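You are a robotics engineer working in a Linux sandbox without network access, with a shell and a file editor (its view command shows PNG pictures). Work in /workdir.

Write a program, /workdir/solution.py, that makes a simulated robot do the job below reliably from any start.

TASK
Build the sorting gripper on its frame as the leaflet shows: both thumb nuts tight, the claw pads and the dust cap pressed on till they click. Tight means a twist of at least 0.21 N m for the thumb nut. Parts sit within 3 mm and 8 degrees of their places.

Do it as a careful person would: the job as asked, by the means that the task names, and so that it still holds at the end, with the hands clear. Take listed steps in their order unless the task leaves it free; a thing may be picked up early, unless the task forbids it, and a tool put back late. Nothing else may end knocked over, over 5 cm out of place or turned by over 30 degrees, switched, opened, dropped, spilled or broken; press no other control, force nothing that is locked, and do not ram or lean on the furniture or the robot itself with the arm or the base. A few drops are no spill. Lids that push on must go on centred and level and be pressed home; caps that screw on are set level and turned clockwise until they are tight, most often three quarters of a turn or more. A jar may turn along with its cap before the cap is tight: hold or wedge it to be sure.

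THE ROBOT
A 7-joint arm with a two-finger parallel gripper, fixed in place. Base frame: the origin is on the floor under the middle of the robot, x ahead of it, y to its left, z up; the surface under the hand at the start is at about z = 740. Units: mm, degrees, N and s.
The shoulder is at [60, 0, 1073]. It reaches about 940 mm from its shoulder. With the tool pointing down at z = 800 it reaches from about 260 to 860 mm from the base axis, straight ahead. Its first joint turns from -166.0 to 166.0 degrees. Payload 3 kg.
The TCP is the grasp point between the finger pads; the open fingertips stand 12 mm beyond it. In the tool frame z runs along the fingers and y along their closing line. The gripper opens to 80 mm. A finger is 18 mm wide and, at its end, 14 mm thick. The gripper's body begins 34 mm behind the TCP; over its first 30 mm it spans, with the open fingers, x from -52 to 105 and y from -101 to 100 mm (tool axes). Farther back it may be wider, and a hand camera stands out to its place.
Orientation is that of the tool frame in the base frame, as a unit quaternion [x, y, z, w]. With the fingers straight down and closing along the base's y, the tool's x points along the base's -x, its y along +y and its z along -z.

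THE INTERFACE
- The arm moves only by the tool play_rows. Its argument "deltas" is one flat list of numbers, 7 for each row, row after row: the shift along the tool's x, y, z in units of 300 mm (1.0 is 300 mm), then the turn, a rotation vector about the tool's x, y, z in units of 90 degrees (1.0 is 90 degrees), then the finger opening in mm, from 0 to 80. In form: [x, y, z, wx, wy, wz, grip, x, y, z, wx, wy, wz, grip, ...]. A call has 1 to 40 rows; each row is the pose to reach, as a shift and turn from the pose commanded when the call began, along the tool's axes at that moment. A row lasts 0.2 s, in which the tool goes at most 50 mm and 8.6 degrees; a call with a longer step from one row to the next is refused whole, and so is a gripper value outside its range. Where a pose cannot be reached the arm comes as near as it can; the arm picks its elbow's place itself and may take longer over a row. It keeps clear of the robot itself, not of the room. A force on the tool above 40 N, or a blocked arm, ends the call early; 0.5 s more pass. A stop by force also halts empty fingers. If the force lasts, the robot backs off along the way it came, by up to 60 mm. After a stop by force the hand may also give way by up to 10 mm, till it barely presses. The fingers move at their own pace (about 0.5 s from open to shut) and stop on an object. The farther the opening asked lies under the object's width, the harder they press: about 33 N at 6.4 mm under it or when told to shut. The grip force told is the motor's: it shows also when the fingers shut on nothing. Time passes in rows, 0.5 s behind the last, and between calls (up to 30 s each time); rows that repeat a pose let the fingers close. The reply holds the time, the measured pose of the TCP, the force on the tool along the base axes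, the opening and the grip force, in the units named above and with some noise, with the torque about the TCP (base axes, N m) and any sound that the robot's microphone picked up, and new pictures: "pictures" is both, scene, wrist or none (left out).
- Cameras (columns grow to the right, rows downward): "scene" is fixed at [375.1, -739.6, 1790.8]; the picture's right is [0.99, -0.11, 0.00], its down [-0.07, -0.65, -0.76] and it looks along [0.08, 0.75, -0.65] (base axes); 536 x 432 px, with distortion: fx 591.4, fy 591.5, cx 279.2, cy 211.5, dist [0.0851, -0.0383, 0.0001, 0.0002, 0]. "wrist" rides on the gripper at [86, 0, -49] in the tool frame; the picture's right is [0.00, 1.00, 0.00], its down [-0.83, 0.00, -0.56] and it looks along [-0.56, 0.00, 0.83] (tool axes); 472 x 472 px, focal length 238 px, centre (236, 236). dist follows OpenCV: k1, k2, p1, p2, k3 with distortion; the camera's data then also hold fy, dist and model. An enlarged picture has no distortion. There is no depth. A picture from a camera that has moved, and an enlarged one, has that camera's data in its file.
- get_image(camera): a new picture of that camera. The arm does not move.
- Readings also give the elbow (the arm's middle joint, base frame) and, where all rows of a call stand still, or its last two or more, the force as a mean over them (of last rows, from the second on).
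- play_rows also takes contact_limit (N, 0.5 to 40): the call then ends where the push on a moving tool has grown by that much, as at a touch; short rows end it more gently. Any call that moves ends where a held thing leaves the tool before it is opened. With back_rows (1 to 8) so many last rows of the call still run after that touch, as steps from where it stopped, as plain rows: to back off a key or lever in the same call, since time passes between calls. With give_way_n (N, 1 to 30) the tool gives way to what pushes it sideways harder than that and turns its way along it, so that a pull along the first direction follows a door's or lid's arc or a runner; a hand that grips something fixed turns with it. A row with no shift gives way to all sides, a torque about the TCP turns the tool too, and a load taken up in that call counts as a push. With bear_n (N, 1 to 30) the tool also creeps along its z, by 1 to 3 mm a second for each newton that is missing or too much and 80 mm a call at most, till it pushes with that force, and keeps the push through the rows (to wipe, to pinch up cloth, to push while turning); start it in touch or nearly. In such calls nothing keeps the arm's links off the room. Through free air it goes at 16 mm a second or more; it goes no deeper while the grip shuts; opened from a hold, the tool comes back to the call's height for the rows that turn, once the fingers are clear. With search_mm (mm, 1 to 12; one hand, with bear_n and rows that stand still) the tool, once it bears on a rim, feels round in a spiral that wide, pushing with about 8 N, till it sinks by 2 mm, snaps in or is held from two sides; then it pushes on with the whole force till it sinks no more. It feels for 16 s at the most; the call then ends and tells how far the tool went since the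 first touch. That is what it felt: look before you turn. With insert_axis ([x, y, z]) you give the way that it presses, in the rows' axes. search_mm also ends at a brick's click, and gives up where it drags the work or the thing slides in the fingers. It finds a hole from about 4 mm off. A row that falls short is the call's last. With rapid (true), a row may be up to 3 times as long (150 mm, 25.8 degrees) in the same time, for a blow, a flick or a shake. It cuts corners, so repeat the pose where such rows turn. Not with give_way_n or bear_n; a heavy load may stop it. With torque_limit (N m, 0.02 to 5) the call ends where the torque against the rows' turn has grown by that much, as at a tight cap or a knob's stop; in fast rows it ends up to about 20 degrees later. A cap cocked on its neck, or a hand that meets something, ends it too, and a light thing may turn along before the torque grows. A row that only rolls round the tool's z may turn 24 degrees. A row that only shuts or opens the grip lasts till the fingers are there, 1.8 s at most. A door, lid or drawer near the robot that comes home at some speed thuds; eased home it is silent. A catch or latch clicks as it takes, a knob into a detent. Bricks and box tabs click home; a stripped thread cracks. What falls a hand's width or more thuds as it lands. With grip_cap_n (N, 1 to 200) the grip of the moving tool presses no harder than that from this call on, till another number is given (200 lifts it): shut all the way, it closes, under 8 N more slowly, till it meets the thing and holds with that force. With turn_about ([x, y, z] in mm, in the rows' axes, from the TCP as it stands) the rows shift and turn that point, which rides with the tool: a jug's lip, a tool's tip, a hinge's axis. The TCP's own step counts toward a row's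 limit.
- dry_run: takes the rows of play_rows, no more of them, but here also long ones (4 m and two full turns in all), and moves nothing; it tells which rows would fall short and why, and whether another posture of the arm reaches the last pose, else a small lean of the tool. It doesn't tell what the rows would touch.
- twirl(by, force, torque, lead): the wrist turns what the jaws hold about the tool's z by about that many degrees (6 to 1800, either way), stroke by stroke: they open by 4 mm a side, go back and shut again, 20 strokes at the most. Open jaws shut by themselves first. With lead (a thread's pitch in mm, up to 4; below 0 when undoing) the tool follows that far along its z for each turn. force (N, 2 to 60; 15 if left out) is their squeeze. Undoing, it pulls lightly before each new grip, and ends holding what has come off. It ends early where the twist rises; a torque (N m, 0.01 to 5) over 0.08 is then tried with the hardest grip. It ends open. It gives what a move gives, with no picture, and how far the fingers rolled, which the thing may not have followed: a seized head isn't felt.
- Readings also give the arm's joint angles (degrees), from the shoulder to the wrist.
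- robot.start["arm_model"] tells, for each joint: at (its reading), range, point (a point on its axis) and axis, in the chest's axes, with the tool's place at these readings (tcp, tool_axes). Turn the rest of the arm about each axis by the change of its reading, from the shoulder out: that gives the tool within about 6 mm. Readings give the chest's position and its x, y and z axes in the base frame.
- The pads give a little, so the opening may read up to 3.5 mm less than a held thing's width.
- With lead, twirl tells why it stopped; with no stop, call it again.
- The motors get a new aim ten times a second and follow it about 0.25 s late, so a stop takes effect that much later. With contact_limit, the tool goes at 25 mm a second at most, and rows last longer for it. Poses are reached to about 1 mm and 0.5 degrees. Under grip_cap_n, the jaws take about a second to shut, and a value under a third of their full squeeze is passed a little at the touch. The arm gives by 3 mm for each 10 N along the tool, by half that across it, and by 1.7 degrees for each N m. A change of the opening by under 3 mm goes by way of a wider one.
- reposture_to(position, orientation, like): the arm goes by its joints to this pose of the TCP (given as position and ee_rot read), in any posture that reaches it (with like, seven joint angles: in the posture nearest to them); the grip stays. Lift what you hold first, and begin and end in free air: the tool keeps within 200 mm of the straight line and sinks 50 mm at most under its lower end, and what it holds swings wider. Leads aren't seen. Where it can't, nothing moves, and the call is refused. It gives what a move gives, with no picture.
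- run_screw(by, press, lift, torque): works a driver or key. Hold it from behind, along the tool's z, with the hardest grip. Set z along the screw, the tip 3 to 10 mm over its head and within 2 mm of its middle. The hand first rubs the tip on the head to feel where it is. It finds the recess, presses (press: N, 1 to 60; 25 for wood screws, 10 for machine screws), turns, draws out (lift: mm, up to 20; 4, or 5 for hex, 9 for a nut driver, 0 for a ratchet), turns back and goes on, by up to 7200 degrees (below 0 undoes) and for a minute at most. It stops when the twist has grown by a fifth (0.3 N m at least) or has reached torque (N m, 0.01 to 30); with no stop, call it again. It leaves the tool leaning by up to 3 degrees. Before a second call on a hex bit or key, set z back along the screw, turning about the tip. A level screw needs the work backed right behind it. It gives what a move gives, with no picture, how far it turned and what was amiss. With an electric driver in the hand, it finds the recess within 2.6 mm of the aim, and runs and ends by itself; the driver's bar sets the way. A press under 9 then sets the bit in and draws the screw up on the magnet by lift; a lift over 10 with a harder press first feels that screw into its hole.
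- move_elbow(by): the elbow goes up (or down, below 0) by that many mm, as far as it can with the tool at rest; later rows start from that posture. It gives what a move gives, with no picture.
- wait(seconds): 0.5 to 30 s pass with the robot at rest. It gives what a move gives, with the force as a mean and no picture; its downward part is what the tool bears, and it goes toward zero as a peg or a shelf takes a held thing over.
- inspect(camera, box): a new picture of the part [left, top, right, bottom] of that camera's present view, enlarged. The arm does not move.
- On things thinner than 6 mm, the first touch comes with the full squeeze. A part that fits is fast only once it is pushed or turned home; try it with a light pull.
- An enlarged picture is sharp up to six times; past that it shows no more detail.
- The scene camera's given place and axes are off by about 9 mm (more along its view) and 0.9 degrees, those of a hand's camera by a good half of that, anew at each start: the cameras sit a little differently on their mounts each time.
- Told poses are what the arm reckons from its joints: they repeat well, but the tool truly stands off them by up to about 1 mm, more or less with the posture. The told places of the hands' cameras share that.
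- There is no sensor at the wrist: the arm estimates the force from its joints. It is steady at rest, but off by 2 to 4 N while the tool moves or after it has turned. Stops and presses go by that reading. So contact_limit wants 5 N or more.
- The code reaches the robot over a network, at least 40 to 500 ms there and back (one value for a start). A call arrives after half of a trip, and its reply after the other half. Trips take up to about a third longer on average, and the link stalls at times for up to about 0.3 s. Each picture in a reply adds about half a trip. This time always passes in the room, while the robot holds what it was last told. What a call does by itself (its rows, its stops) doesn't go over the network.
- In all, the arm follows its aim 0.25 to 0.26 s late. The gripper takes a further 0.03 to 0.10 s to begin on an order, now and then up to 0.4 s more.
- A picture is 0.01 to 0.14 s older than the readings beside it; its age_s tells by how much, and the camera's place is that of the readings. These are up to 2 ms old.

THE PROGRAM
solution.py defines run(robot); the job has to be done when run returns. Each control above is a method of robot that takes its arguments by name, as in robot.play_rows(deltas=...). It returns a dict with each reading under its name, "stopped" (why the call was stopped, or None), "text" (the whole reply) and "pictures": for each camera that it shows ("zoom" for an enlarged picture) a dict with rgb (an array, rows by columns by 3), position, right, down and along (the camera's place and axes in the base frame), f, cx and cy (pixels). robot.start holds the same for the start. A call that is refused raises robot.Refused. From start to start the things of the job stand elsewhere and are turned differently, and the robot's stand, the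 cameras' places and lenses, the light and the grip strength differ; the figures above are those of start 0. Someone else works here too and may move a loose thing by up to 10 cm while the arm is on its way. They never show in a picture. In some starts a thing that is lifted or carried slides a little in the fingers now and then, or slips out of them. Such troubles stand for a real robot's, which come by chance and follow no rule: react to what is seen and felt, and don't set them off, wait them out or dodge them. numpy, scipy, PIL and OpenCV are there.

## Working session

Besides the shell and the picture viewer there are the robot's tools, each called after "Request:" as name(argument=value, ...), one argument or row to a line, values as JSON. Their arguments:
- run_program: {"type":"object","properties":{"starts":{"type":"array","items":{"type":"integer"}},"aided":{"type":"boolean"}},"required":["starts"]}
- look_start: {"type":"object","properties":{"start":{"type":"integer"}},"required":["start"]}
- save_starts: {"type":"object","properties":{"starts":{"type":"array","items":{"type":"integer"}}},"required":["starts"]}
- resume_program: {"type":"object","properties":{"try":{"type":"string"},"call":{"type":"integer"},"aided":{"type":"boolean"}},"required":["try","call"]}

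Start 0 reads:
clock: 0.0
position: [73.0, 390.6, 1028.5]
ee_rot: [-0.001, 1.0, 0.0, 0.0]
contact_force: [0.0, 0.0, 0.0]
moment: [0.0, 0.0, 0.0]
grip_width: 80.1
grip_force: 0.1
joint angles: [72.9, -25.4, 15.0, 150.5, 7.9, 54.4, 81.7]
elbow: [20.8, -54.1, 1392.8]
chest position: [0.1, -0.1, 1073.0]
chest axes: [[1.0, 0.0004, 0.0], [-0.0004, 1.0, 0.0], [0.0, 0.0, 1.0]]
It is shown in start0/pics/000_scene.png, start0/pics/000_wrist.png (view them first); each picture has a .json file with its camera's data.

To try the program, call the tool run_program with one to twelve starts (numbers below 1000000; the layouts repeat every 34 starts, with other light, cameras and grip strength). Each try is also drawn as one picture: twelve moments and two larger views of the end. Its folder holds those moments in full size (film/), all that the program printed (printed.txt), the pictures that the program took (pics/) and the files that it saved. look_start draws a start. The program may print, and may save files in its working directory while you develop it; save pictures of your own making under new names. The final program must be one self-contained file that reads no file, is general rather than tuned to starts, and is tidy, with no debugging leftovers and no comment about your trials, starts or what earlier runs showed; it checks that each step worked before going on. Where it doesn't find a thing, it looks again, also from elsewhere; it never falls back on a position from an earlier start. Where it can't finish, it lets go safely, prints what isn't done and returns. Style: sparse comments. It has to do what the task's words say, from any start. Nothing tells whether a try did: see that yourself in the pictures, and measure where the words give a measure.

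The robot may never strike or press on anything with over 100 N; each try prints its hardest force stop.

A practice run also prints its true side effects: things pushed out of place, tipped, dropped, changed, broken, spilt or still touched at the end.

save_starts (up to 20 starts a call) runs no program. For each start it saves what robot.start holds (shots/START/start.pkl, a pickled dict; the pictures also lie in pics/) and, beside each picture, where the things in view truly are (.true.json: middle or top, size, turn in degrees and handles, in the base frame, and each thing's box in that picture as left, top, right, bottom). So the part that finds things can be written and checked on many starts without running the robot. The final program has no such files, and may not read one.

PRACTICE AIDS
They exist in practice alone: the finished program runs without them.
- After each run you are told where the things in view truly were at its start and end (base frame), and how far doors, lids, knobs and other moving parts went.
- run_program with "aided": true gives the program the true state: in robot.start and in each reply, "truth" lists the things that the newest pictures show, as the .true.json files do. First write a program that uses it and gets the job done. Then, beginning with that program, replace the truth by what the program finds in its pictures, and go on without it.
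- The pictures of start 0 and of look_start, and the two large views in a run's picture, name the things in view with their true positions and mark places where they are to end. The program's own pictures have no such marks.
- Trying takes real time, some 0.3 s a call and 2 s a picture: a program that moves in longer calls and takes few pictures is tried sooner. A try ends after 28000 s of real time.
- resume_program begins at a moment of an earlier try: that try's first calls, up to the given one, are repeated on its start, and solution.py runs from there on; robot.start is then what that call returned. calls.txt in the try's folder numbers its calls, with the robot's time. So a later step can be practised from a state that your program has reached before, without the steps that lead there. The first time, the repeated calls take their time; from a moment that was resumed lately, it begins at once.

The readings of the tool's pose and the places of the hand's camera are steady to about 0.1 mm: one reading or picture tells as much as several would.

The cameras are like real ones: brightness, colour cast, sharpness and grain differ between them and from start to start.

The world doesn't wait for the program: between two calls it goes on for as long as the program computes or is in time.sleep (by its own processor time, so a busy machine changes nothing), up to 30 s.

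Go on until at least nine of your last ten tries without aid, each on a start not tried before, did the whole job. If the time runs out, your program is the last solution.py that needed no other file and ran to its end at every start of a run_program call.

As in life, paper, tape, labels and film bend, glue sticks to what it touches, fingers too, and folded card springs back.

```bash
cd /workdir; ls -laR . | head -50; cat start0/pics/*.json; nproc; free -g
```

```text
.:
total 16
drwxr-xr-x  4 agent agent 4096 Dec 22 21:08 .
drwxr-xr-x 22 root  root  4096 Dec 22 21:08 ..
drwxr-xr-x  2 agent agent 4096 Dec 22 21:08 pics
drwxr-xr-x  3 agent agent 4096 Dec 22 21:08 start0

./pics:
total 8
drwxr-xr-x 2 agent agent 4096 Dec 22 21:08 .
drwxr-xr-x 4 agent agent 4096 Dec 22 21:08 ..

./start0:
total 12
drwxr-xr-x 3 agent agent 4096 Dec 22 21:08 .
drwxr-xr-x 4 agent agent 4096 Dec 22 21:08 ..
drwxr-xr-x 2 agent agent 4096 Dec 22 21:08 pics

./start0/pics:
total 596
drwxr-xr-x 2 agent agent   4096 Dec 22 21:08 .
drwxr-xr-x 3 agent agent   4096 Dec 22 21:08 ..
-rw-r--r-- 1 agent agent    275 Jan  1  1970 000_scene.json
-rw-r--r-- 1 agent agent 308204 Jan  1  1970 000_scene.png
-rw-r--r-- 1 agent agent    194 Jan  1  1970 000_wrist.json
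-rw-r--r-- 1 agent agent 279653 Jan  1  1970 000_wrist.png
{"position": [375.1, -739.6, 1790.8], "right": [0.9943, -0.1063, 0.0], "down": [-0.0696, -0.6507, -0.7561], "along": [0.0804, 0.7518, -0.6545], "f": 591.4, "cx": 279.2, "cy": 211.5, "fy": 591.5, "dist": [0.0851, -0.0383, 0.0001, 0.0002, 0], "model": "radial", "age_s": 0.136}{"position": [-13.7, 389.4, 1077.2], "right": [-0.0029, 1.0, -0.0002], "down": [0.8272, 0.0025, 0.5619], "along": [0.5619, 0.0014, -0.8273], "f": 238.5, "cx": 236.0, "cy": 236.0, "age_s": 0.129}2
               total        used        free      shared  buff/cache   available
Mem:               3           0           3           0           0           3
Swap:              0           0           0
```

View /workdir/start0/pics/000_scene.png

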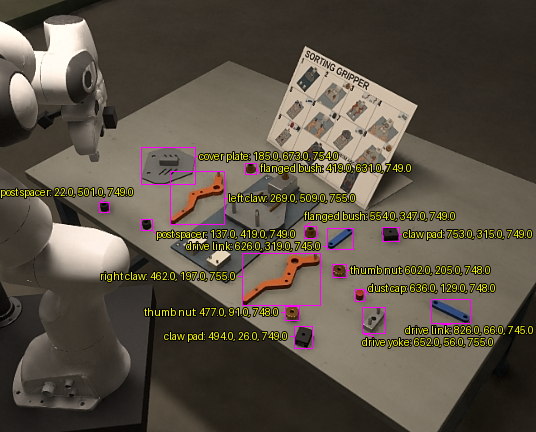

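View /workdir/start0/pics/000_wrist.png

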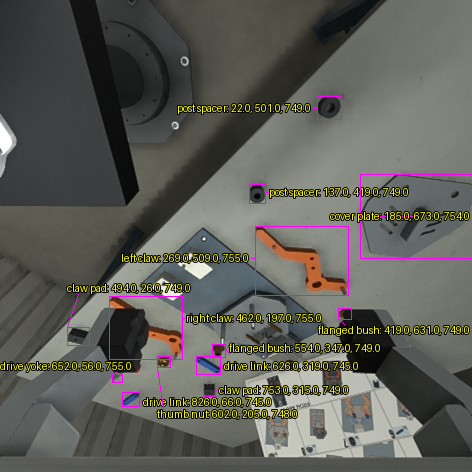

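Request:
save_starts(
  starts=[0,1,2,3,4,5,6,7,8,9,10,11,12,13,14,15,16,17,18,19],
)

```text
shots/0: start.pkl, pics/000_scene.true.json, pics/000_wrist.true.json
shots/1: start.pkl, pics/000_scene.true.json, pics/000_wrist.true.json
shots/2: start.pkl, pics/000_scene.true.json, pics/000_wrist.true.json
shots/3: start.pkl, pics/000_scene.true.json, pics/000_wrist.true.json
shots/4: start.pkl, pics/000_scene.true.json, pics/000_wrist.true.json
shots/5: start.pkl, pics/000_scene.true.json, pics/000_wrist.true.json
shots/6: start.pkl, pics/000_scene.true.json, pics/000_wrist.true.json
shots/7: start.pkl, pics/000_scene.true.json, pics/000_wrist.true.json
shots/8: start.pkl, pics/000_scene.true.json, pics/000_wrist.true.json
shots/9: start.pkl, pics/000_scene.true.json, pics/000_wrist.true.json
shots/10: start.pkl, pics/000_scene.true.json, pics/000_wrist.true.json
shots/11: start.pkl, pics/000_scene.true.json, pics/000_wrist.true.json
shots/12: start.pkl, pics/000_scene.true.json, pics/000_wrist.true.json
shots/13: start.pkl, pics/000_scene.true.json, pics/000_wrist.true.json
shots/14: start.pkl, pics/000_scene.true.json, pics/000_wrist.true.json
shots/15: start.pkl, pics/000_scene.true.json, pics/000_wrist.true.json
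shots/16: start.pkl, pics/000_scene.true.json, pics/000_wrist.true.json
shots/17: start.pkl, pics/000_scene.true.json, pics/000_wrist.true.json
shots/18: start.pkl, pics/000_scene.true.json, pics/000_wrist.true.json
shots/19: start.pkl, pics/000_scene.true.json, pics/000_wrist.true.json
```

```bash
cd /workdir; ls -R shots | head -30; cat shots/0/pics/*scene.true.json; python3 -c "
import pickle
d=pickle.load(open('shots/0/start.pkl','rb'))
for k,v in d.items():
    if k!='pictures': print(k,v)
print({k:{a:(b if a!='rgb' else b.shape) for a,b in v.items()} for k,v in d['pictures'].items()})
"; python3 -V; pip list 2>/dev/null
```

```text
shots:
0
1
10
11
12
13
14
15
16
17
18
19
2
3
4
5
6
7
8
9

shots/0:
pics
start.pkl

shots/0/pics:
000_scene.json
000_scene.png
000_scene.true.json
{"time_s": 0.0, "things": [{"name": "flanged bush", "centre": [419.0, 631.0, 749.0], "size": [32.0, 32.0, 18.0], "yaw": -6.0, "tilt": 0, "foot_top_z": [740.0, 758.0], "box": [245, 163, 256, 174]}, {"name": "left claw", "centre": [269.0, 509.0, 755.0], "size": [61.0, 223.0, 30.0], "yaw": -45.0, "tilt": 0, "foot_top_z": [740.0, 770.0], "box": [170, 171, 224, 224]}, {"name": "drive link", "centre": [626.0, 319.0, 745.0], "size": [87.0, 18.0, 10.0], "yaw": -141.0, "tilt": 0, "foot_top_z": [740.0, 750.0], "box": [327, 228, 353, 249]}, {"name": "post spacer", "centre": [137.0, 419.0, 749.0], "size": [23.0, 23.0, 17.0], "yaw": -53.0, "tilt": 0, "foot_top_z": [740.0, 757.0], "box": [141, 219, 152, 230]}, {"name": "flanged bush", "centre": [554.0, 347.0, 749.0], "size": [32.0, 32.0, 18.0], "yaw": -13.0, "tilt": 0, "foot_top_z": [740.0, 758.0], "box": [304, 226, 316, 238]}, {"name": "right claw", "centre": [462.0, 197.0, 755.0], "size": [61.0, 223.0, 30.0], "yaw": -50.0, "tilt": 0, "foot_top_z": [740.0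, 770.0], "box": [242, 253, 320, 305]}, {"name": "drive link", "centre": [826.0, 66.0, 745.0], "size": [87.0, 18.0, 10.0], "yaw": 139.0, "tilt": 0, "foot_top_z": [740.0, 750.0], "box": [431, 299, 470, 323]}, {"name": "post spacer", "centre": [22.0, 501.0, 749.0], "size": [23.0, 23.0, 17.0], "yaw": 3.0, "tilt": 0, "foot_top_z": [740.0, 757.0], "box": [99, 202, 109, 212]}, {"name": "drive yoke", "centre": [652.0, 56.0, 755.0], "size": [56.0, 24.0, 30.0], "yaw": -133.0, "tilt": 0, "foot_top_z": [740.0, 770.0], "box": [362, 307, 385, 333]}, {"name": "cover plate", "centre": [185.0, 673.0, 754.0], "size": [170.0, 142.0, 28.0], "yaw": -97.0, "tilt": 0, "foot_top_z": [740.0, 768.0], "box": [141, 147, 195, 184]}, {"name": "claw pad", "centre": [494.0, 26.0, 749.0], "size": [29.0, 36.0, 19.0], "yaw": 153.0, "tilt": 0, "foot_top_z": [740.0, 759.0], "box": [294, 326, 312, 348]}, {"name": "thumb nut", "centre": [602.0, 205.0, 748.0], "size": [32.0, 32.0, 16.0], "yaw": -73.0, "tilt": 0, "foot_top_z": [740.0, 756.0], "box": [332, 264, 346, 277]}, {"name": "claw pad", "centre": [753.0, 315.0, 749.0], "size": [29.0, 36.0, 19.0], "yaw": 90.0, "tilt": 0, "foot_top_z": [740.0, 759.0], "box": [382, 227, 399, 241]}, {"name": "thumb nut", "centre": [477.0, 91.0, 748.0], "size": [32.0, 32.0, 16.0], "yaw": 109.0, "tilt": 0, "foot_top_z": [740.0, 756.0], "box": [285, 306, 299, 320]}, {"name": "dust cap", "centre": [636.0, 129.0, 748.0], "size": [19.0, 19.0, 17.0], "yaw": -31.0, "tilt": 0, "foot_top_z": [740.0, 757.0], "box": [355, 289, 364, 301]}]}stopped None
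text clock: 0.0
position: [73.0, 390.6, 1028.5]
ee_rot: [-0.001, 1.0, 0.0, 0.0]
contact_force: [0.0, 0.0, 0.0]
moment: [0.0, 0.0, 0.0]
grip_width: 80.1
grip_force: 0.1
joint angles: [72.9, -25.4, 15.0, 150.5, 7.9, 54.4, 81.7]
elbow: [20.8, -54.1, 1392.8]
chest position: [0.1, -0.1, 1073.0]
chest axes: [[1.0, 0.0004, 0.0], [-0.0004, 1.0, 0.0], [0.0, 0.0, 1.0]]
clock 0.0
position [73.0, 390.6, 1028.5]
ee_rot [-0.001, 1.0, 0.0, 0.0]
contact_force [0.0, 0.0, 0.0]
moment [0.0, 0.0, 0.0]
grip_width 80.1
grip_force 0.1
joint angles [72.9, -25.4, 15.0, 150.5, 7.9, 54.4, 81.7]
elbow [20.8, -54.1, 1392.8]
chest position [0.1, -0.1, 1073.0]
chest axes [[1.0, 0.0004, 0.0], [-0.0004, 1.0, 0.0], [0.0, 0.0, 1.0]]
arm_model {'at': [72.86, -25.39, 14.97, 150.51, 7.85, 54.36, 81.73], 'range': [[-164.0, 164.0], [-99.0, 99.0], [-164.0, 164.0], [6.0, 174.0], [-164.0, 164.0], [-33.0, 179.0], [-209.0, 119.0]], 'point': [[60.0, 0.0, 0.0], [60.0, 0.0, 0.0], [20.1, -129.5, 285.5], [20.9, -54.4, 319.6], [60.7, 303.3, 162.5], [60.7, 303.3, 162.5], [73.2, 390.5, 55.5]], 'axis': [[0.0, 0.0, 1.0], [-0.9556, 0.2947, 0.0], [-0.1264, -0.4098, 0.9034], [-0.9919, 0.0617, -0.1108], [0.1151, 0.8047, -0.5824], [-0.9899, 0.1418, 0.0003], [-0.0002, 0.0004, -1.0]], 'slides': [False, False, False, False, False, False, False], 'tcp': [73.1, 390.5, -44.5], 'tool_axes': [[-1.0, -0.0022, 0.0002], [-0.0022, 1.0, 0.0004], [-0.0002, 0.0004, -1.0]]}
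{'scene': {'position': array([ 375.1, -739.6, 1790.8]), 'right': array([ 0.9943, -0.1063,  0.    ]), 'down': array([-0.0696, -0.6507, -0.7561]), 'along': array([ 0.0804,  0.7518, -0.6545]), 'f': 591.4, 'cx': 279.2, 'cy': 211.5, 'fy': 591.5, 'dist': array([ 0.0851, -0.0383,  0.0001,  0.0002,  0.    ]), 'model': 'radial', 'age_s': 0.136, 'rgb': (432, 536, 3)}, 'wrist': {'position': array([ -13.7,  389.4, 1077.2]), 'right': array([-2.9e-03,  1.0e+00, -2.0e-04]), 'down': array([0.8272, 0.0025, 0.5619]), 'along': array([ 0.5619,  0.0014, -0.8273]), 'f': 238.5, 'cx': 236.0, 'cy': 236.0, 'age_s': 0.129, 'rgb': (472, 472, 3)}}
Python 3.13.15
```

Request:
save_starts(
  starts=[20,21,22,23,24,25,26,27,28,29,30,31,32,33],
)

```text
shots/20: start.pkl, pics/000_scene.true.json, pics/000_wrist.true.json
shots/21: start.pkl, pics/000_scene.true.json, pics/000_wrist.true.json
shots/22: start.pkl, pics/000_scene.true.json, pics/000_wrist.true.json
shots/23: start.pkl, pics/000_scene.true.json, pics/000_wrist.true.json
shots/24: start.pkl, pics/000_scene.true.json, pics/000_wrist.true.json
shots/25: start.pkl, pics/000_scene.true.json, pics/000_wrist.true.json
shots/26: start.pkl, pics/000_scene.true.json, pics/000_wrist.true.json
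shots/27: start.pkl, pics/000_scene.true.json, pics/000_wrist.true.json
shots/28: start.pkl, pics/000_scene.true.json, pics/000_wrist.true.json
shots/29: start.pkl, pics/000_scene.true.json, pics/000_wrist.true.json
shots/30: start.pkl, pics/000_scene.true.json, pics/000_wrist.true.json
shots/31: start.pkl, pics/000_scene.true.json, pics/000_wrist.true.json
shots/32: start.pkl, pics/000_scene.true.json, pics/000_wrist.true.json
shots/33: start.pkl, pics/000_scene.true.json, pics/000_wrist.true.json
```

```bash
cd /workdir; python3 -c "
import cv2,scipy,numpy,PIL;print(cv2.__version__,scipy.__version__,numpy.__version__,PIL.__version__)
import pkgutil;print(sorted(m.name for m in pkgutil.iter_modules() if 'site-packages' in str(m.module_finder)))
"; which gcc g++ cc; python3 -c "
import pickle,numpy as np,cv2
ims=[]
for s in range(12):
    d=pickle.load(open(f'shots/{s}/start.pkl','rb'))
    print(s,d['position'],d['ee_rot'],d['pictures']['scene']['position'],d['pictures']['scene']['rgb'].shape,d['pictures']['wrist']['rgb'].shape,d['pictures']['wrist']['f'],d['chest position'],d['joint angles'])
    ims.append(cv2.resize(d['pictures']['scene']['rgb'],(536,432)))
cv2.imwrite('/tmp/a.png',np.vstack([np.hstack(ims[i*3:i*3+3]) for i in range(4)])[...,::-1])
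"
```

```text
4.12.0 1.16.1 2.3.5 12.3.0
['OpenGL', 'PIL', 'absl', 'etils', 'fsspec', 'glfw', 'importlib_resources', 'mujoco', 'numpy', 'scipy', 'typing_extensions', 'zipp']
0 [73.0, 390.6, 1028.5] [-0.001, 1.0, 0.0, 0.0] [ 375.1 -739.6 1790.8] (432, 536, 3) (472, 472, 3) 238.5 [0.1, -0.1, 1073.0] [72.9, -25.4, 15.0, 150.5, 7.9, 54.4, 81.7]
1 [370.7, 419.5, 1072.5] [0.0, 1.0, 0.001, 0.0] [  59.2 -598.9 1892.9] (432, 536, 3) (472, 472, 3) 238.5 [-0.0, 0.1, 1073.0] [53.1, -4.3, 0.4, 123.5, 0.1, 60.8, 53.4]
2 [425.2, 131.9, 1056.2] [0.0, 1.0, 0.0, 0.0] [ 283.6 -639.8 1420.9] (432, 536, 3) (472, 472, 3) 238.5 [0.0, -0.0, 1073.0] [19.8, -27.1, 0.0, 148.4, 0.0, 58.7, 19.9]
3 [232.5, 316.2, 1031.3] [0.001, 1.0, 0.0, 0.0] [  38.4 -573.9 1654. ] (432, 536, 3) (472, 472, 3) 238.5 [0.0, 0.0, 1072.9] [60.5, -31.0, 0.9, 155.3, 0.5, 55.7, 61.1]
4 [348.5, -194.7, 1066.1] [0.002, 1.0, 0.0, 0.001] [ 336.2  952.3 1536.7] (432, 536, 3) (472, 472, 3) 238.5 [-0.0, -0.1, 1073.2] [-30.4, -36.1, -3.4, 153.5, -2.2, 62.5, -32.0]
5 [515.9, 184.8, 1064.5] [0.0, 1.0, 0.0, -0.001] [-202.5  406.9 1732.3] (432, 536, 3) (472, 472, 3) 238.5 [-0.1, -0.2, 1073.0] [22.0, -8.9, 0.1, 129.8, 0.0, 59.2, 22.0]
6 [517.0, 203.7, 1114.4] [-0.001, 1.0, 0.0, 0.001] [-230.2 1053.9 1592.9] (432, 536, 3) (472, 472, 3) 238.5 [-0.1, 0.0, 1072.8] [23.5, -9.9, 0.5, 123.4, 0.0, 66.4, 23.9]
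7 [343.5, 301.7, 1089.8] [0.0, 1.0, -0.001, 0.0] [ -99.3 -891.8 1716.6] (432, 536, 3) (472, 472, 3) 238.5 [0.0, 0.0, 1072.9] [65.7, -25.4, -17.3, 140.7, -8.2, 63.9, 53.6]
8 [391.5, 400.2, 1024.2] [0.0, 1.0, 0.0, 0.0] [-258.5  746.9 1421.5] (432, 536, 3) (472, 472, 3) 238.5 [-0.0, -0.1, 1073.1] [49.4, -1.7, 1.0, 127.9, 0.0, 53.8, 50.3]
9 [-63.4, 385.5, 1106.5] [0.0, 1.0, 0.0, 0.0] [ 541.7 -242.7 1724. ] (432, 536, 3) (472, 472, 3) 238.5 [-0.0, -0.0, 1073.0] [90.6, -27.7, 15.3, 140.2, 7.7, 66.7, 101.2]
10 [505.8, 238.0, 1009.4] [0.0, 1.0, 0.0, 0.0] [  58.3 -518.2 1534.8] (432, 536, 3) (472, 472, 3) 238.5 [0.1, 0.1, 1073.0] [27.9, -2.9, 0.2, 131.7, 0.0, 51.3, 28.0]
11 [410.9, 200.9, 1114.1] [0.0, 1.0, 0.0, 0.0] [-835.1  781.8 1630.2] (432, 536, 3) (472, 472, 3) 238.5 [0.2, 0.0, 1072.9] [28.8, -27.0, 0.8, 139.5, 0.4, 67.5, 29.4]which: no gcc in (/usr/local/sbin:/usr/local/bin:/usr/sbin:/usr/bin:/sbin:/bin)
which: no g++ in (/usr/local/sbin:/usr/local/bin:/usr/sbin:/usr/bin:/sbin:/bin)
which: no cc in (/usr/local/sbin:/usr/local/bin:/usr/sbin:/usr/bin:/sbin:/bin)
```

View /tmp/a.png

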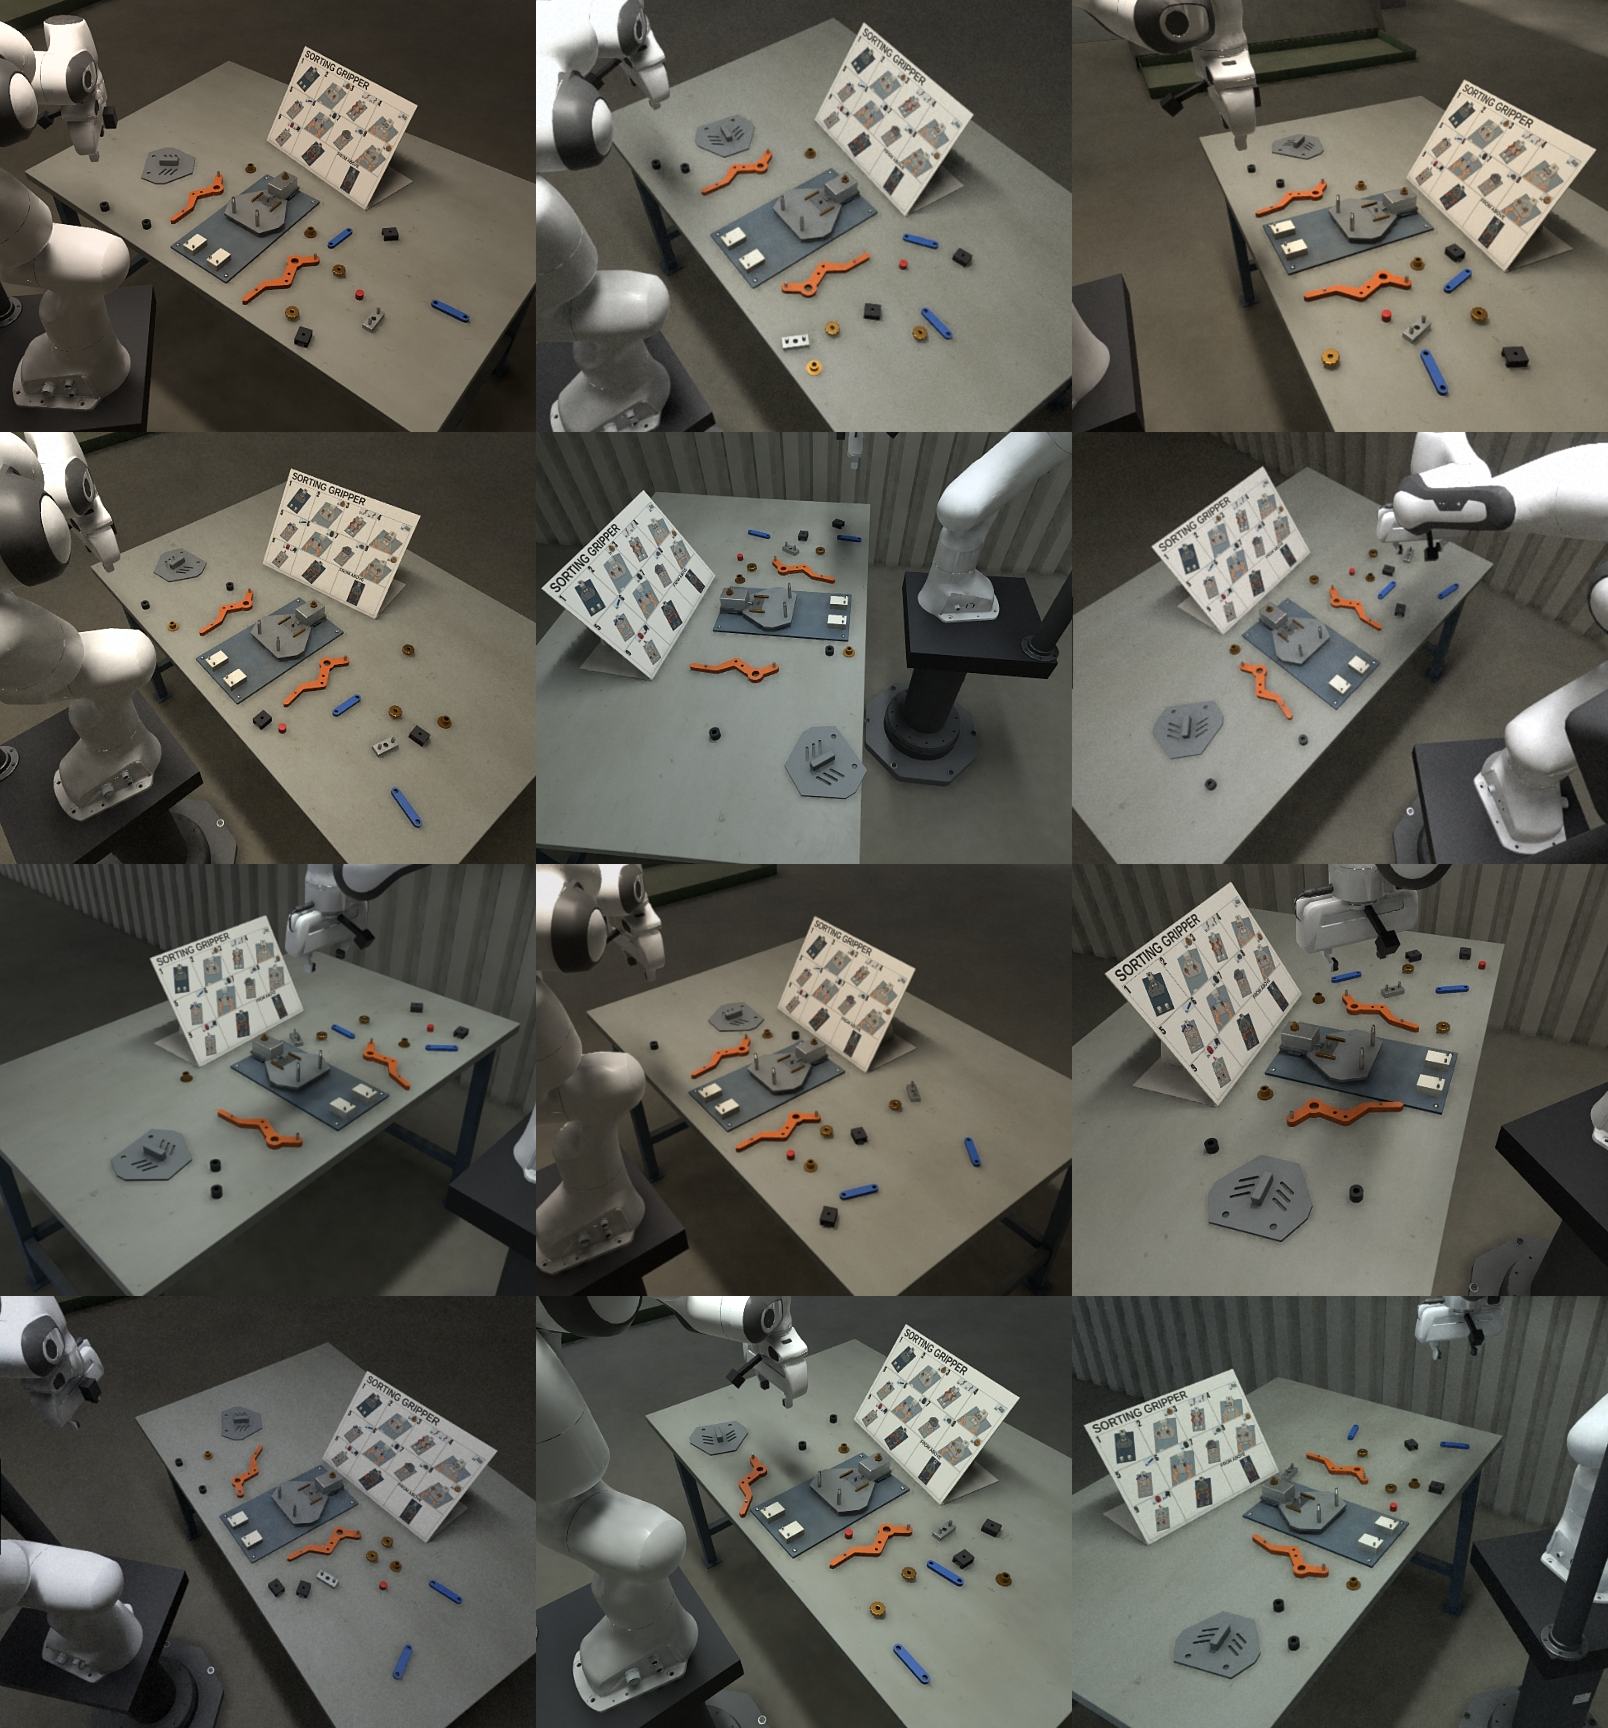

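```bash
cd /workdir; python3 -c "
import pickle,numpy as np,cv2,json
ims=[]
for s in range(34):
    d=pickle.load(open(f'shots/{s}/start.pkl','rb'))
    t=json.load(open(f'shots/{s}/pics/000_scene.true.json'))['things']
    print(s,d['position'],len(t),d['pictures']['scene']['rgb'].shape,d['pictures']['scene'].get('model'))
    print('   ',' '.join(f\"{x['name'].split()[-1]}({x['centre'][0]:.0f},{x['centre'][1]:.0f},{x['yaw']:.0f},t{x['tilt']})\" for x in t))
    ims.append(cv2.resize(d['pictures']['scene']['rgb'],(402,324),interpolation=cv2.INTER_AREA))
ims+=ims[:2]
cv2.imwrite('/tmp/a.png',np.vstack([np.hstack(ims[12+i*4:12+i*4+4]) for i in range(6)])[...,::-1])
S={}
for s in range(34):
    for x in json.load(open(f'shots/{s}/pics/000_scene.true.json'))['things']:
        S.setdefault(x['name'],set()).add((tuple(x['size']),tuple(x['foot_top_z'])))
print(S)
"
cat > solution.py <<'E'
def run(robot):
    r=robot.inspect(camera='scene',box=[0,10,240,250])
    for b in ([20,20,140,140],[90,20,210,140],[20,110,140,230],[110,100,230,220],[180,150,390,260],[190,150,320,230]):
        r=robot.inspect(camera='scene',box=b)
        print(r['text'],{k:(v if k!='rgb' else v.shape) for k,v in r['pictures']['zoom'].items()})
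E
```

```text
0 [73.0, 390.6, 1028.5] 15 (432, 536, 3) radial
    bush(419,631,-6,t0) claw(269,509,-45,t0) link(626,319,-141,t0) spacer(137,419,-53,t0) bush(554,347,-13,t0) claw(462,197,-50,t0) link(826,66,139,t0) spacer(22,501,3,t0) yoke(652,56,-133,t0) plate(185,673,-97,t0) pad(494,26,153,t0) nut(602,205,-73,t0) pad(753,315,90,t0) nut(477,91,109,t0) cap(636,129,-31,t0)
1 [370.7, 419.5, 1072.5] 15 (432, 536, 3) radial
    bush(737,322,34,t0) claw(539,373,-95,t0) link(772,-75,-56,t0) spacer(436,472,-85,t0) bush(375,-178,-100,t0) claw(536,-15,86,t0) link(647,-256,90,t0) spacer(382,528,25,t0) yoke(376,-111,-28,t0) plate(590,514,170,t0) pad(553,-153,-134,t0) nut(457,-134,-99,t0) pad(815,-169,-167,t0) nut(600,-253,48,t0) cap(691,-102,152,t0)
2 [425.2, 131.9, 1056.2] 15 (432, 536, 3) radial
    bush(775,303,88,t0) claw(582,316,-83,t0) link(794,-115,-162,t0) spacer(576,405,-111,t0) bush(745,-35,97,t0) claw(591,-49,-97,t0) link(623,-276,-100,t0) spacer(526,516,-46,t0) yoke(645,-190,20,t0) plate(705,603,-46,t0) pad(766,-313,69,t0) nut(770,-211,-77,t0) pad(838,-43,-174,t0) nut(474,-180,38,t0) cap(609,-138,-103,t0)
3 [232.5, 316.2, 1031.3] 15 (432, 536, 3) radial
    bush(343,288,153,t0) claw(494,229,-86,t0) link(447,-470,78,t0) spacer(325,413,65,t0) bush(676,-399,-55,t0) claw(523,-119,-82,t0) link(531,-221,-3,t0) spacer(565,318,-75,t0) yoke(518,-354,-13,t0) plate(497,514,101,t0) pad(597,-386,6,t0) nut(604,-310,-165,t0) pad(345,-122,95,t0) nut(782,-204,-163,t0) cap(368,-170,96,t0)
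4 [348.5, -194.7, 1066.1] 15 (432, 536, 3) radial
    bush(324,234,127,t0) claw(609,322,86,t0) link(668,-289,164,t0) spacer(374,239,94,t0) bush(677,-34,17,t0) claw(488,-89,-103,t0) link(350,-295,173,t0) spacer(605,508,-4,t0) yoke(542,-204,-31,t0) plate(364,551,-53,t0) pad(510,-289,175,t0) nut(442,-205,56,t0) pad(394,-378,64,t0) nut(651,-91,61,t0) cap(701,-143,-167,t0)
5 [515.9, 184.8, 1064.5] 15 (432, 536, 3) radial
    bush(486,684,-126,t0) claw(344,588,-60,t0) link(675,216,-44,t0) spacer(194,492,-19,t0) bush(734,264,-56,t0) claw(604,328,-42,t0) link(652,23,124,t0) spacer(106,707,112,t0) yoke(818,124,-25,t0) plate(252,781,94,t0) pad(586,188,-107,t0) nut(735,447,-12,t0) pad(755,201,-26,t0) nut(839,242,-157,t0) cap(761,322,102,t0)
6 [517.0, 203.7, 1114.4] 15 (432, 536, 3) radial
    bush(840,356,120,t0) claw(560,369,97,t0) link(460,-219,41,t0) spacer(469,560,-2,t0) bush(546,-169,-18,t0) claw(511,-44,-108,t0) link(708,-101,-3,t0) spacer(529,514,-167,t0) yoke(771,25,151,t0) plate(646,582,101,t0) pad(640,-361,125,t0) nut(730,-36,-3,t0) pad(464,-320,-173,t0) nut(705,-192,-28,t0) cap(541,-285,-108,t0)
7 [343.5, 301.7, 1089.8] 15 (432, 536, 3) radial
    bush(689,336,-4,t0) claw(524,316,-85,t0) link(496,-281,-21,t0) spacer(404,487,-101,t0) bush(462,-157,-127,t0) claw(469,-25,-91,t0) link(776,-353,-125,t0) spacer(747,275,-115,t0) yoke(823,-124,-123,t0) plate(662,475,88,t0) pad(608,-156,-21,t0) nut(751,-132,26,t0) pad(402,-293,127,t0) nut(558,-97,105,t0) cap(445,-105,-55,t0)
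8 [391.5, 400.2, 1024.2] 16 (432, 536, 3) radial
    bush(441,580,71,t0) claw(320,461,-25,t0) link(589,24,70,t0) spacer(352,710,132,t0) bush(706,346,123,t0) claw(579,245,-57,t0) link(768,238,-92,t0) spacer(147,527,77,t0) yoke(647,166,-94,t0) plate(219,660,-133,t0) pad(776,24,178,t0) nut(458,143,-107,t0) pad(721,-112,-127,t0) nut(723,74,119,t0) cap(647,-115,111,t0) leaflet(664,593,-45,t0)
9 [-63.4, 385.5, 1106.5] 15 (432, 536, 3) radial
    bush(90,634,-54,t0) claw(243,598,168,t0) link(739,97,-110,t0) spacer(10,580,-63,t0) bush(715,344,44,t0) claw(517,366,-49,t0) link(839,295,152,t0) spacer(122,488,168,t0) yoke(542,265,157,t0) plate(156,812,-73,t0) pad(485,223,-9,t0) nut(650,357,16,t0) pad(416,213,48,t0) nut(687,412,59,t0) cap(685,277,-116,t0)
10 [505.8, 238.0, 1009.4] 16 (432, 536, 3) radial
    bush(720,241,-147,t0) claw(423,270,-47,t0) link(619,-229,101,t0) spacer(630,321,165,t0) bush(708,-314,-44,t0) claw(539,-77,-90,t0) link(414,-330,89,t0) spacer(783,371,179,t0) yoke(709,-146,-178,t0) plate(459,503,160,t0) pad(802,-207,15,t0) nut(552,-186,-159,t0) pad(678,-229,88,t0) nut(439,-210,35,t0) cap(522,-19,14,t0) leaflet(897,112,-99,t0)
11 [410.9, 200.9, 1114.1] 15 (432, 536, 3) radial
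    bush(86,529,61,t0) claw(211,653,122,t0) link(746,361,151,t0) spacer(57,697,-142,t0) bush(426,271,117,t0) claw(556,458,135,t0) link(594,86,-115,t0) spacer(-50,683,-39,t0) yoke(553,593,142,t0) plate(-7,818,-123,t0) pad(621,214,-82,t0) nut(610,368,46,t0) pad(389,223,-39,t0) nut(413,343,-10,t0) cap(333,361,-72,t0)
12 [373.5, 342.8, 1075.9] 15 (432, 536, 3) radial
    bush(245,794,-112,t0) claw(80,617,-44,t0) link(624,134,128,t0) spacer(159,604,-16,t0) bush(476,594,-158,t0) claw(362,401,-50,t0) link(540,239,-43,t0) spacer(219,661,97,t0) yoke(448,109,41,t0) plate(57,802,-38,t0) pad(234,314,17,t0) nut(553,554,24,t0) pad(437,236,104,t0) nut(641,444,-85,t0) cap(408,326,-7,t0)
13 [444.0, 229.1, 1024.5] 16 (432, 536, 3) radial
    bush(515,394,-27,t0) claw(155,480,-40,t0) link(589,280,127,t0) spacer(77,574,-22,t0) bush(707,228,-76,t0) claw(430,264,-43,t0) link(718,126,-158,t0) spacer(-35,652,-59,t0) yoke(394,107,105,t0) plate(175,740,179,t0) pad(646,-12,103,t0) nut(616,69,160,t0) pad(491,6,-9,t0) nut(489,116,69,t0) cap(495,196,-43,t0) leaflet(629,573,-59,t0)
14 [401.5, 84.8, 1107.8] 15 (432, 536, 3) radial
    bush(184,671,122,t0) claw(278,623,-40,t0) link(817,272,6,t0) spacer(207,473,-44,t0) bush(704,446,-105,t0) claw(552,346,-32,t0) link(718,371,-138,t0) spacer(359,582,-46,t0) yoke(576,-10,-18,t0) plate(11,713,60,t0) pad(571,121,132,t0) nut(705,-6,132,t0) pad(629,108,-37,t0) nut(428,247,-150,t0) cap(344,211,78,t0)
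15 [369.9, 420.1, 1010.7] 15 (432, 536, 3) radial
    bush(721,206,178,t0) claw(566,241,-105,t0) link(607,-353,-24,t0) spacer(747,258,95,t0) bush(796,-155,-95,t0) claw(570,-160,101,t0) link(689,-268,150,t0) spacer(437,365,-18,t0) yoke(549,-259,82,t0) plate(659,445,-137,t0) pad(558,-494,91,t0) nut(527,-68,96,t0) pad(493,-359,-107,t0) nut(496,-286,-13,t0) cap(826,-246,-100,t0)
16 [36.9, 490.0, 1063.0] 15 (432, 536, 3) radial
    bush(245,544,-171,t0) claw(221,612,-45,t0) link(671,245,-57,t0) spacer(13,718,153,t0) bush(451,436,-168,t0) claw(471,357,-44,t0) link(626,497,166,t0) spacer(75,524,29,t0) yoke(524,204,-141,t0) plate(235,791,45,t0) pad(762,381,22,t0) nut(455,166,103,t0) pad(660,350,62,t0) nut(728,287,111,t0) cap(512,307,42,t0)
17 [380.5, 410.5, 1032.3] 16 (432, 536, 3) radial
    bush(251,660,180,t0) claw(100,553,-38,t0) link(435,119,77,t0) spacer(14,650,-146,t0) bush(455,454,-46,t0) claw(393,321,28,t0) link(701,464,-94,t0) spacer(252,767,-178,t0) yoke(340,193,-147,t0) plate(69,840,-22,t0) pad(671,120,-145,t0) nut(744,273,103,t0) pad(542,405,-84,t0) nut(541,120,89,t0) cap(605,288,-62,t0) leaflet(537,732,-35,t0)
18 [232.4, 334.4, 1030.1] 15 (432, 536, 3) radial
    bush(408,600,71,t0) claw(259,571,-53,t0) link(759,325,12,t0) spacer(117,590,134,t0) bush(652,394,132,t0) claw(498,206,135,t0) link(692,263,142,t0) spacer(-37,586,-132,t0) yoke(712,444,38,t0) plate(204,737,141,t0) pad(617,90,-80,t0) nut(608,349,-139,t0) pad(775,223,-36,t0) nut(655,149,27,t0) cap(392,199,27,t0)
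19 [386.2, 139.5, 1112.2] 15 (432, 536, 3) radial
    bush(583,481,-137,t0) claw(315,710,-46,t0) link(756,339,-11,t0) spacer(5,645,-157,t0) bush(327,294,-67,t0) claw(460,380,-43,t0) link(521,189,-108,t0) spacer(125,489,48,t0) yoke(649,357,116,t0) plate(226,837,-145,t0) pad(488,297,-110,t0) nut(558,133,-123,t0) pad(390,225,30,t0) nut(582,259,-165,t0) cap(746,145,161,t0)
20 [-20.2, 502.4, 1046.3] 15 (432, 536, 3) radial
    bush(281,774,-178,t0) claw(295,595,-37,t0) link(694,275,76,t0) spacer(181,472,43,t0) bush(609,488,-178,t0) claw(506,328,-45,t0) link(690,396,-153,t0) spacer(35,764,-16,t0) yoke(568,278,57,t0) plate(85,622,53,t0) pad(523,76,-20,t0) nut(593,168,-40,t0) pad(413,326,-40,t0) nut(541,215,-130,t0) cap(763,240,36,t0)
21 [332.5, 450.3, 1079.3] 15 (432, 536, 3) radial
    bush(748,251,-43,t0) claw(548,273,-89,t0) link(410,-187,48,t0) spacer(418,341,-152,t0) bush(649,-191,-93,t0) claw(629,-81,-100,t0) link(531,-446,-108,t0) spacer(480,374,67,t0) yoke(560,-210,67,t0) plate(691,424,-3,t0) pad(511,-347,-31,t0) nut(753,-283,-36,t0) pad(426,-42,149,t0) nut(593,-380,65,t0) cap(495,-205,47,t0)
22 [414.0, -173.2, 1073.6] 15 (432, 536, 3) radial
    bush(685,378,-89,t0) claw(463,328,-75,t0) link(743,-72,89,t0) spacer(405,512,110,t0) bush(648,-116,-42,t0) claw(531,-1,-67,t0) link(577,-130,-119,t0) spacer(607,317,77,t0) yoke(376,-7,-72,t0) plate(556,489,-90,t0) pad(473,-178,-62,t0) nut(557,-223,-40,t0) pad(496,-283,31,t0) nut(692,-20,88,t0) cap(704,-92,-16,t0)
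23 [-1.3, 459.4, 1109.8] 15 (432, 536, 3) radial
    bush(212,504,-21,t0) claw(18,565,-118,t0) link(439,113,-13,t0) spacer(257,551,19,t0) bush(779,424,-116,t0) claw(443,263,-48,t0) link(716,318,72,t0) spacer(309,655,53,t0) yoke(579,129,-56,t0) plate(164,732,-115,t0) pad(717,219,25,t0) nut(609,57,-45,t0) pad(728,19,-94,t0) nut(581,375,-135,t0) cap(623,328,-92,t0)
24 [416.9, -53.4, 1028.1] 15 (432, 536, 3) radial
    bush(826,379,-114,t0) claw(653,331,103,t0) link(803,-305,123,t0) spacer(533,596,161,t0) bush(591,-120,6,t0) claw(587,-47,-95,t0) link(752,-85,91,t0) spacer(617,427,103,t0) yoke(611,-232,-17,t0) plate(764,528,-126,t0) pad(531,-169,-174,t0) nut(616,-397,-103,t0) pad(520,-338,-56,t0) nut(803,-61,100,t0) cap(697,-230,-10,t0)
25 [396.6, 279.7, 1024.7] 15 (432, 536, 3) radial
    bush(655,223,-98,t0) claw(577,331,72,t0) link(346,-237,-159,t0) spacer(412,340,-2,t0) bush(697,-71,119,t0) claw(493,-60,80,t0) link(350,-349,-88,t0) spacer(331,282,5,t0) yoke(509,-193,101,t0) plate(633,547,34,t0) pad(584,-261,172,t0) nut(459,-266,151,t0) pad(425,-358,-127,t0) nut(677,-174,-66,t0) cap(506,-359,-133,t0)
26 [183.1, 432.4, 1087.8] 15 (432, 536, 3) radial
    bush(681,471,105,t0) claw(557,367,-99,t0) link(342,-74,134,t0) spacer(511,503,-37,t0) bush(541,85,43,t0) claw(490,23,-90,t0) link(651,-131,55,t0) spacer(513,456,129,t0) yoke(669,36,163,t0) plate(550,629,-12,t0) pad(533,-275,137,t0) nut(649,-35,156,t0) pad(472,-259,-37,t0) nut(814,-43,66,t0) cap(679,-254,-108,t0)
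27 [440.1, -203.3, 1013.3] 15 (432, 536, 3) radial
    bush(757,529,-141,t0) claw(590,375,-93,t0) link(568,-141,-179,t0) spacer(448,529,77,t0) bush(809,41,-175,t0) claw(551,3,-84,t0) link(566,-334,35,t0) spacer(427,451,50,t0) yoke(583,-227,-24,t0) plate(604,516,173,t0) pad(780,-45,83,t0) nut(658,-206,108,t0) pad(738,-106,-153,t0) nut(754,69,-105,t0) cap(445,-70,-157,t0)
28 [407.5, -34.8, 1073.2] 15 (432, 536, 3) radial
    bush(617,361,4,t0) claw(571,276,-91,t0) link(652,-397,-23,t0) spacer(478,557,143,t0) bush(724,-47,53,t0) claw(581,-145,9,t0) link(381,-260,51,t0) spacer(373,245,-99,t0) yoke(462,-327,-164,t0) plate(704,493,164,t0) pad(413,-116,-179,t0) nut(685,-109,92,t0) pad(555,-298,-40,t0) nut(678,-203,-1,t0) cap(373,-45,121,t0)
29 [398.9, -2.9, 1089.2] 15 (432, 536, 3) radial
    bush(724,277,35,t0) claw(535,305,-91,t0) link(592,-229,-104,t0) spacer(720,331,-97,t0) bush(766,-93,84,t0) claw(588,-69,-92,t0) link(722,-165,-149,t0) spacer(491,517,92,t0) yoke(811,-164,-68,t0) plate(779,511,-57,t0) pad(438,-41,-10,t0) nut(442,-95,-8,t0) pad(596,-346,-42,t0) nut(514,-246,-95,t0) cap(566,-140,-137,t0)
30 [357.9, 327.7, 1107.9] 15 (432, 536, 3) radial
    bush(346,529,-95,t0) claw(454,314,-90,t0) link(468,-341,-44,t0) spacer(673,402,75,t0) bush(344,-77,176,t0) claw(499,-71,-81,t0) link(809,-162,-129,t0) spacer(394,411,-49,t0) yoke(574,-321,21,t0) plate(544,504,90,t0) pad(610,-225,-92,t0) nut(401,-247,-85,t0) pad(455,-180,52,t0) nut(528,-157,-176,t0) cap(660,-20,58,t0)
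31 [389.7, -222.2, 1051.3] 15 (432, 536, 3) radial
    bush(758,-402,109,t0) claw(662,23,139,t0) link(464,-679,49,t0) spacer(789,-330,96,t0) bush(577,-555,50,t0) claw(425,-450,-138,t0) link(405,-527,139,t0) spacer(729,-207,-151,t0) yoke(204,-743,97,t0) plate(924,-159,138,t0) pad(275,-460,20,t0) nut(515,-604,-166,t0) pad(346,-601,-57,t0) nut(302,-309,-1,t0) cap(199,-466,-13,t0)
32 [254.1, 404.7, 1086.2] 14 (432, 536, 3) radial
    bush(533,348,-176,t0) claw(386,373,-93,t0) link(231,-73,-114,t0) spacer(236,551,-73,t0) bush(488,58,-35,t0) claw(423,-22,-90,t0) link(622,-105,-27,t0) spacer(230,604,146,t0) yoke(311,-147,149,t0) plate(576,531,165,t0) pad(538,-153,161,t0) nut(283,-278,33,t0) pad(582,-223,22,t0) cap(248,10,-169,t0)
33 [425.5, 253.1, 1078.6] 15 (432, 536, 3) radial
    bush(676,338,-93,t0) claw(486,163,-81,t0) link(372,-528,42,t0) spacer(332,422,98,t0) bush(704,139,59,t0) claw(487,-190,-98,t0) link(687,-158,124,t0) spacer(343,297,104,t0) yoke(647,-261,-100,t0) plate(525,322,-93,t0) pad(380,-342,-77,t0) nut(587,-323,-49,t0) pad(647,-493,-57,t0) nut(667,-379,49,t0) cap(324,-352,59,t0)
{'flanged bush': {((32.0, 32.0, 18.0), (740.0, 758.0))}, 'left claw': {((61.0, 223.0, 30.0), (740.0, 770.0))}, 'drive link': {((87.0, 18.0, 10.0), (740.0, 750.0))}, 'post spacer': {((23.0, 23.0, 17.0), (740.0, 757.0))}, 'right claw': {((61.0, 223.0, 30.0), (740.0, 770.0))}, 'drive yoke': {((56.0, 24.0, 30.0), (740.0, 770.0))}, 'cover plate': {((170.0, 142.0, 28.0), (740.0, 768.0))}, 'claw pad': {((29.0, 36.0, 19.0), (740.0, 759.0))}, 'thumb nut': {((32.0, 32.0, 16.0), (740.0, 756.0))}, 'dust cap': {((19.0, 19.0, 17.0), (740.0, 757.0))}, 'leaflet': {((420.0, 193.0, 265.0), (740.0, 1005.0))}}
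```

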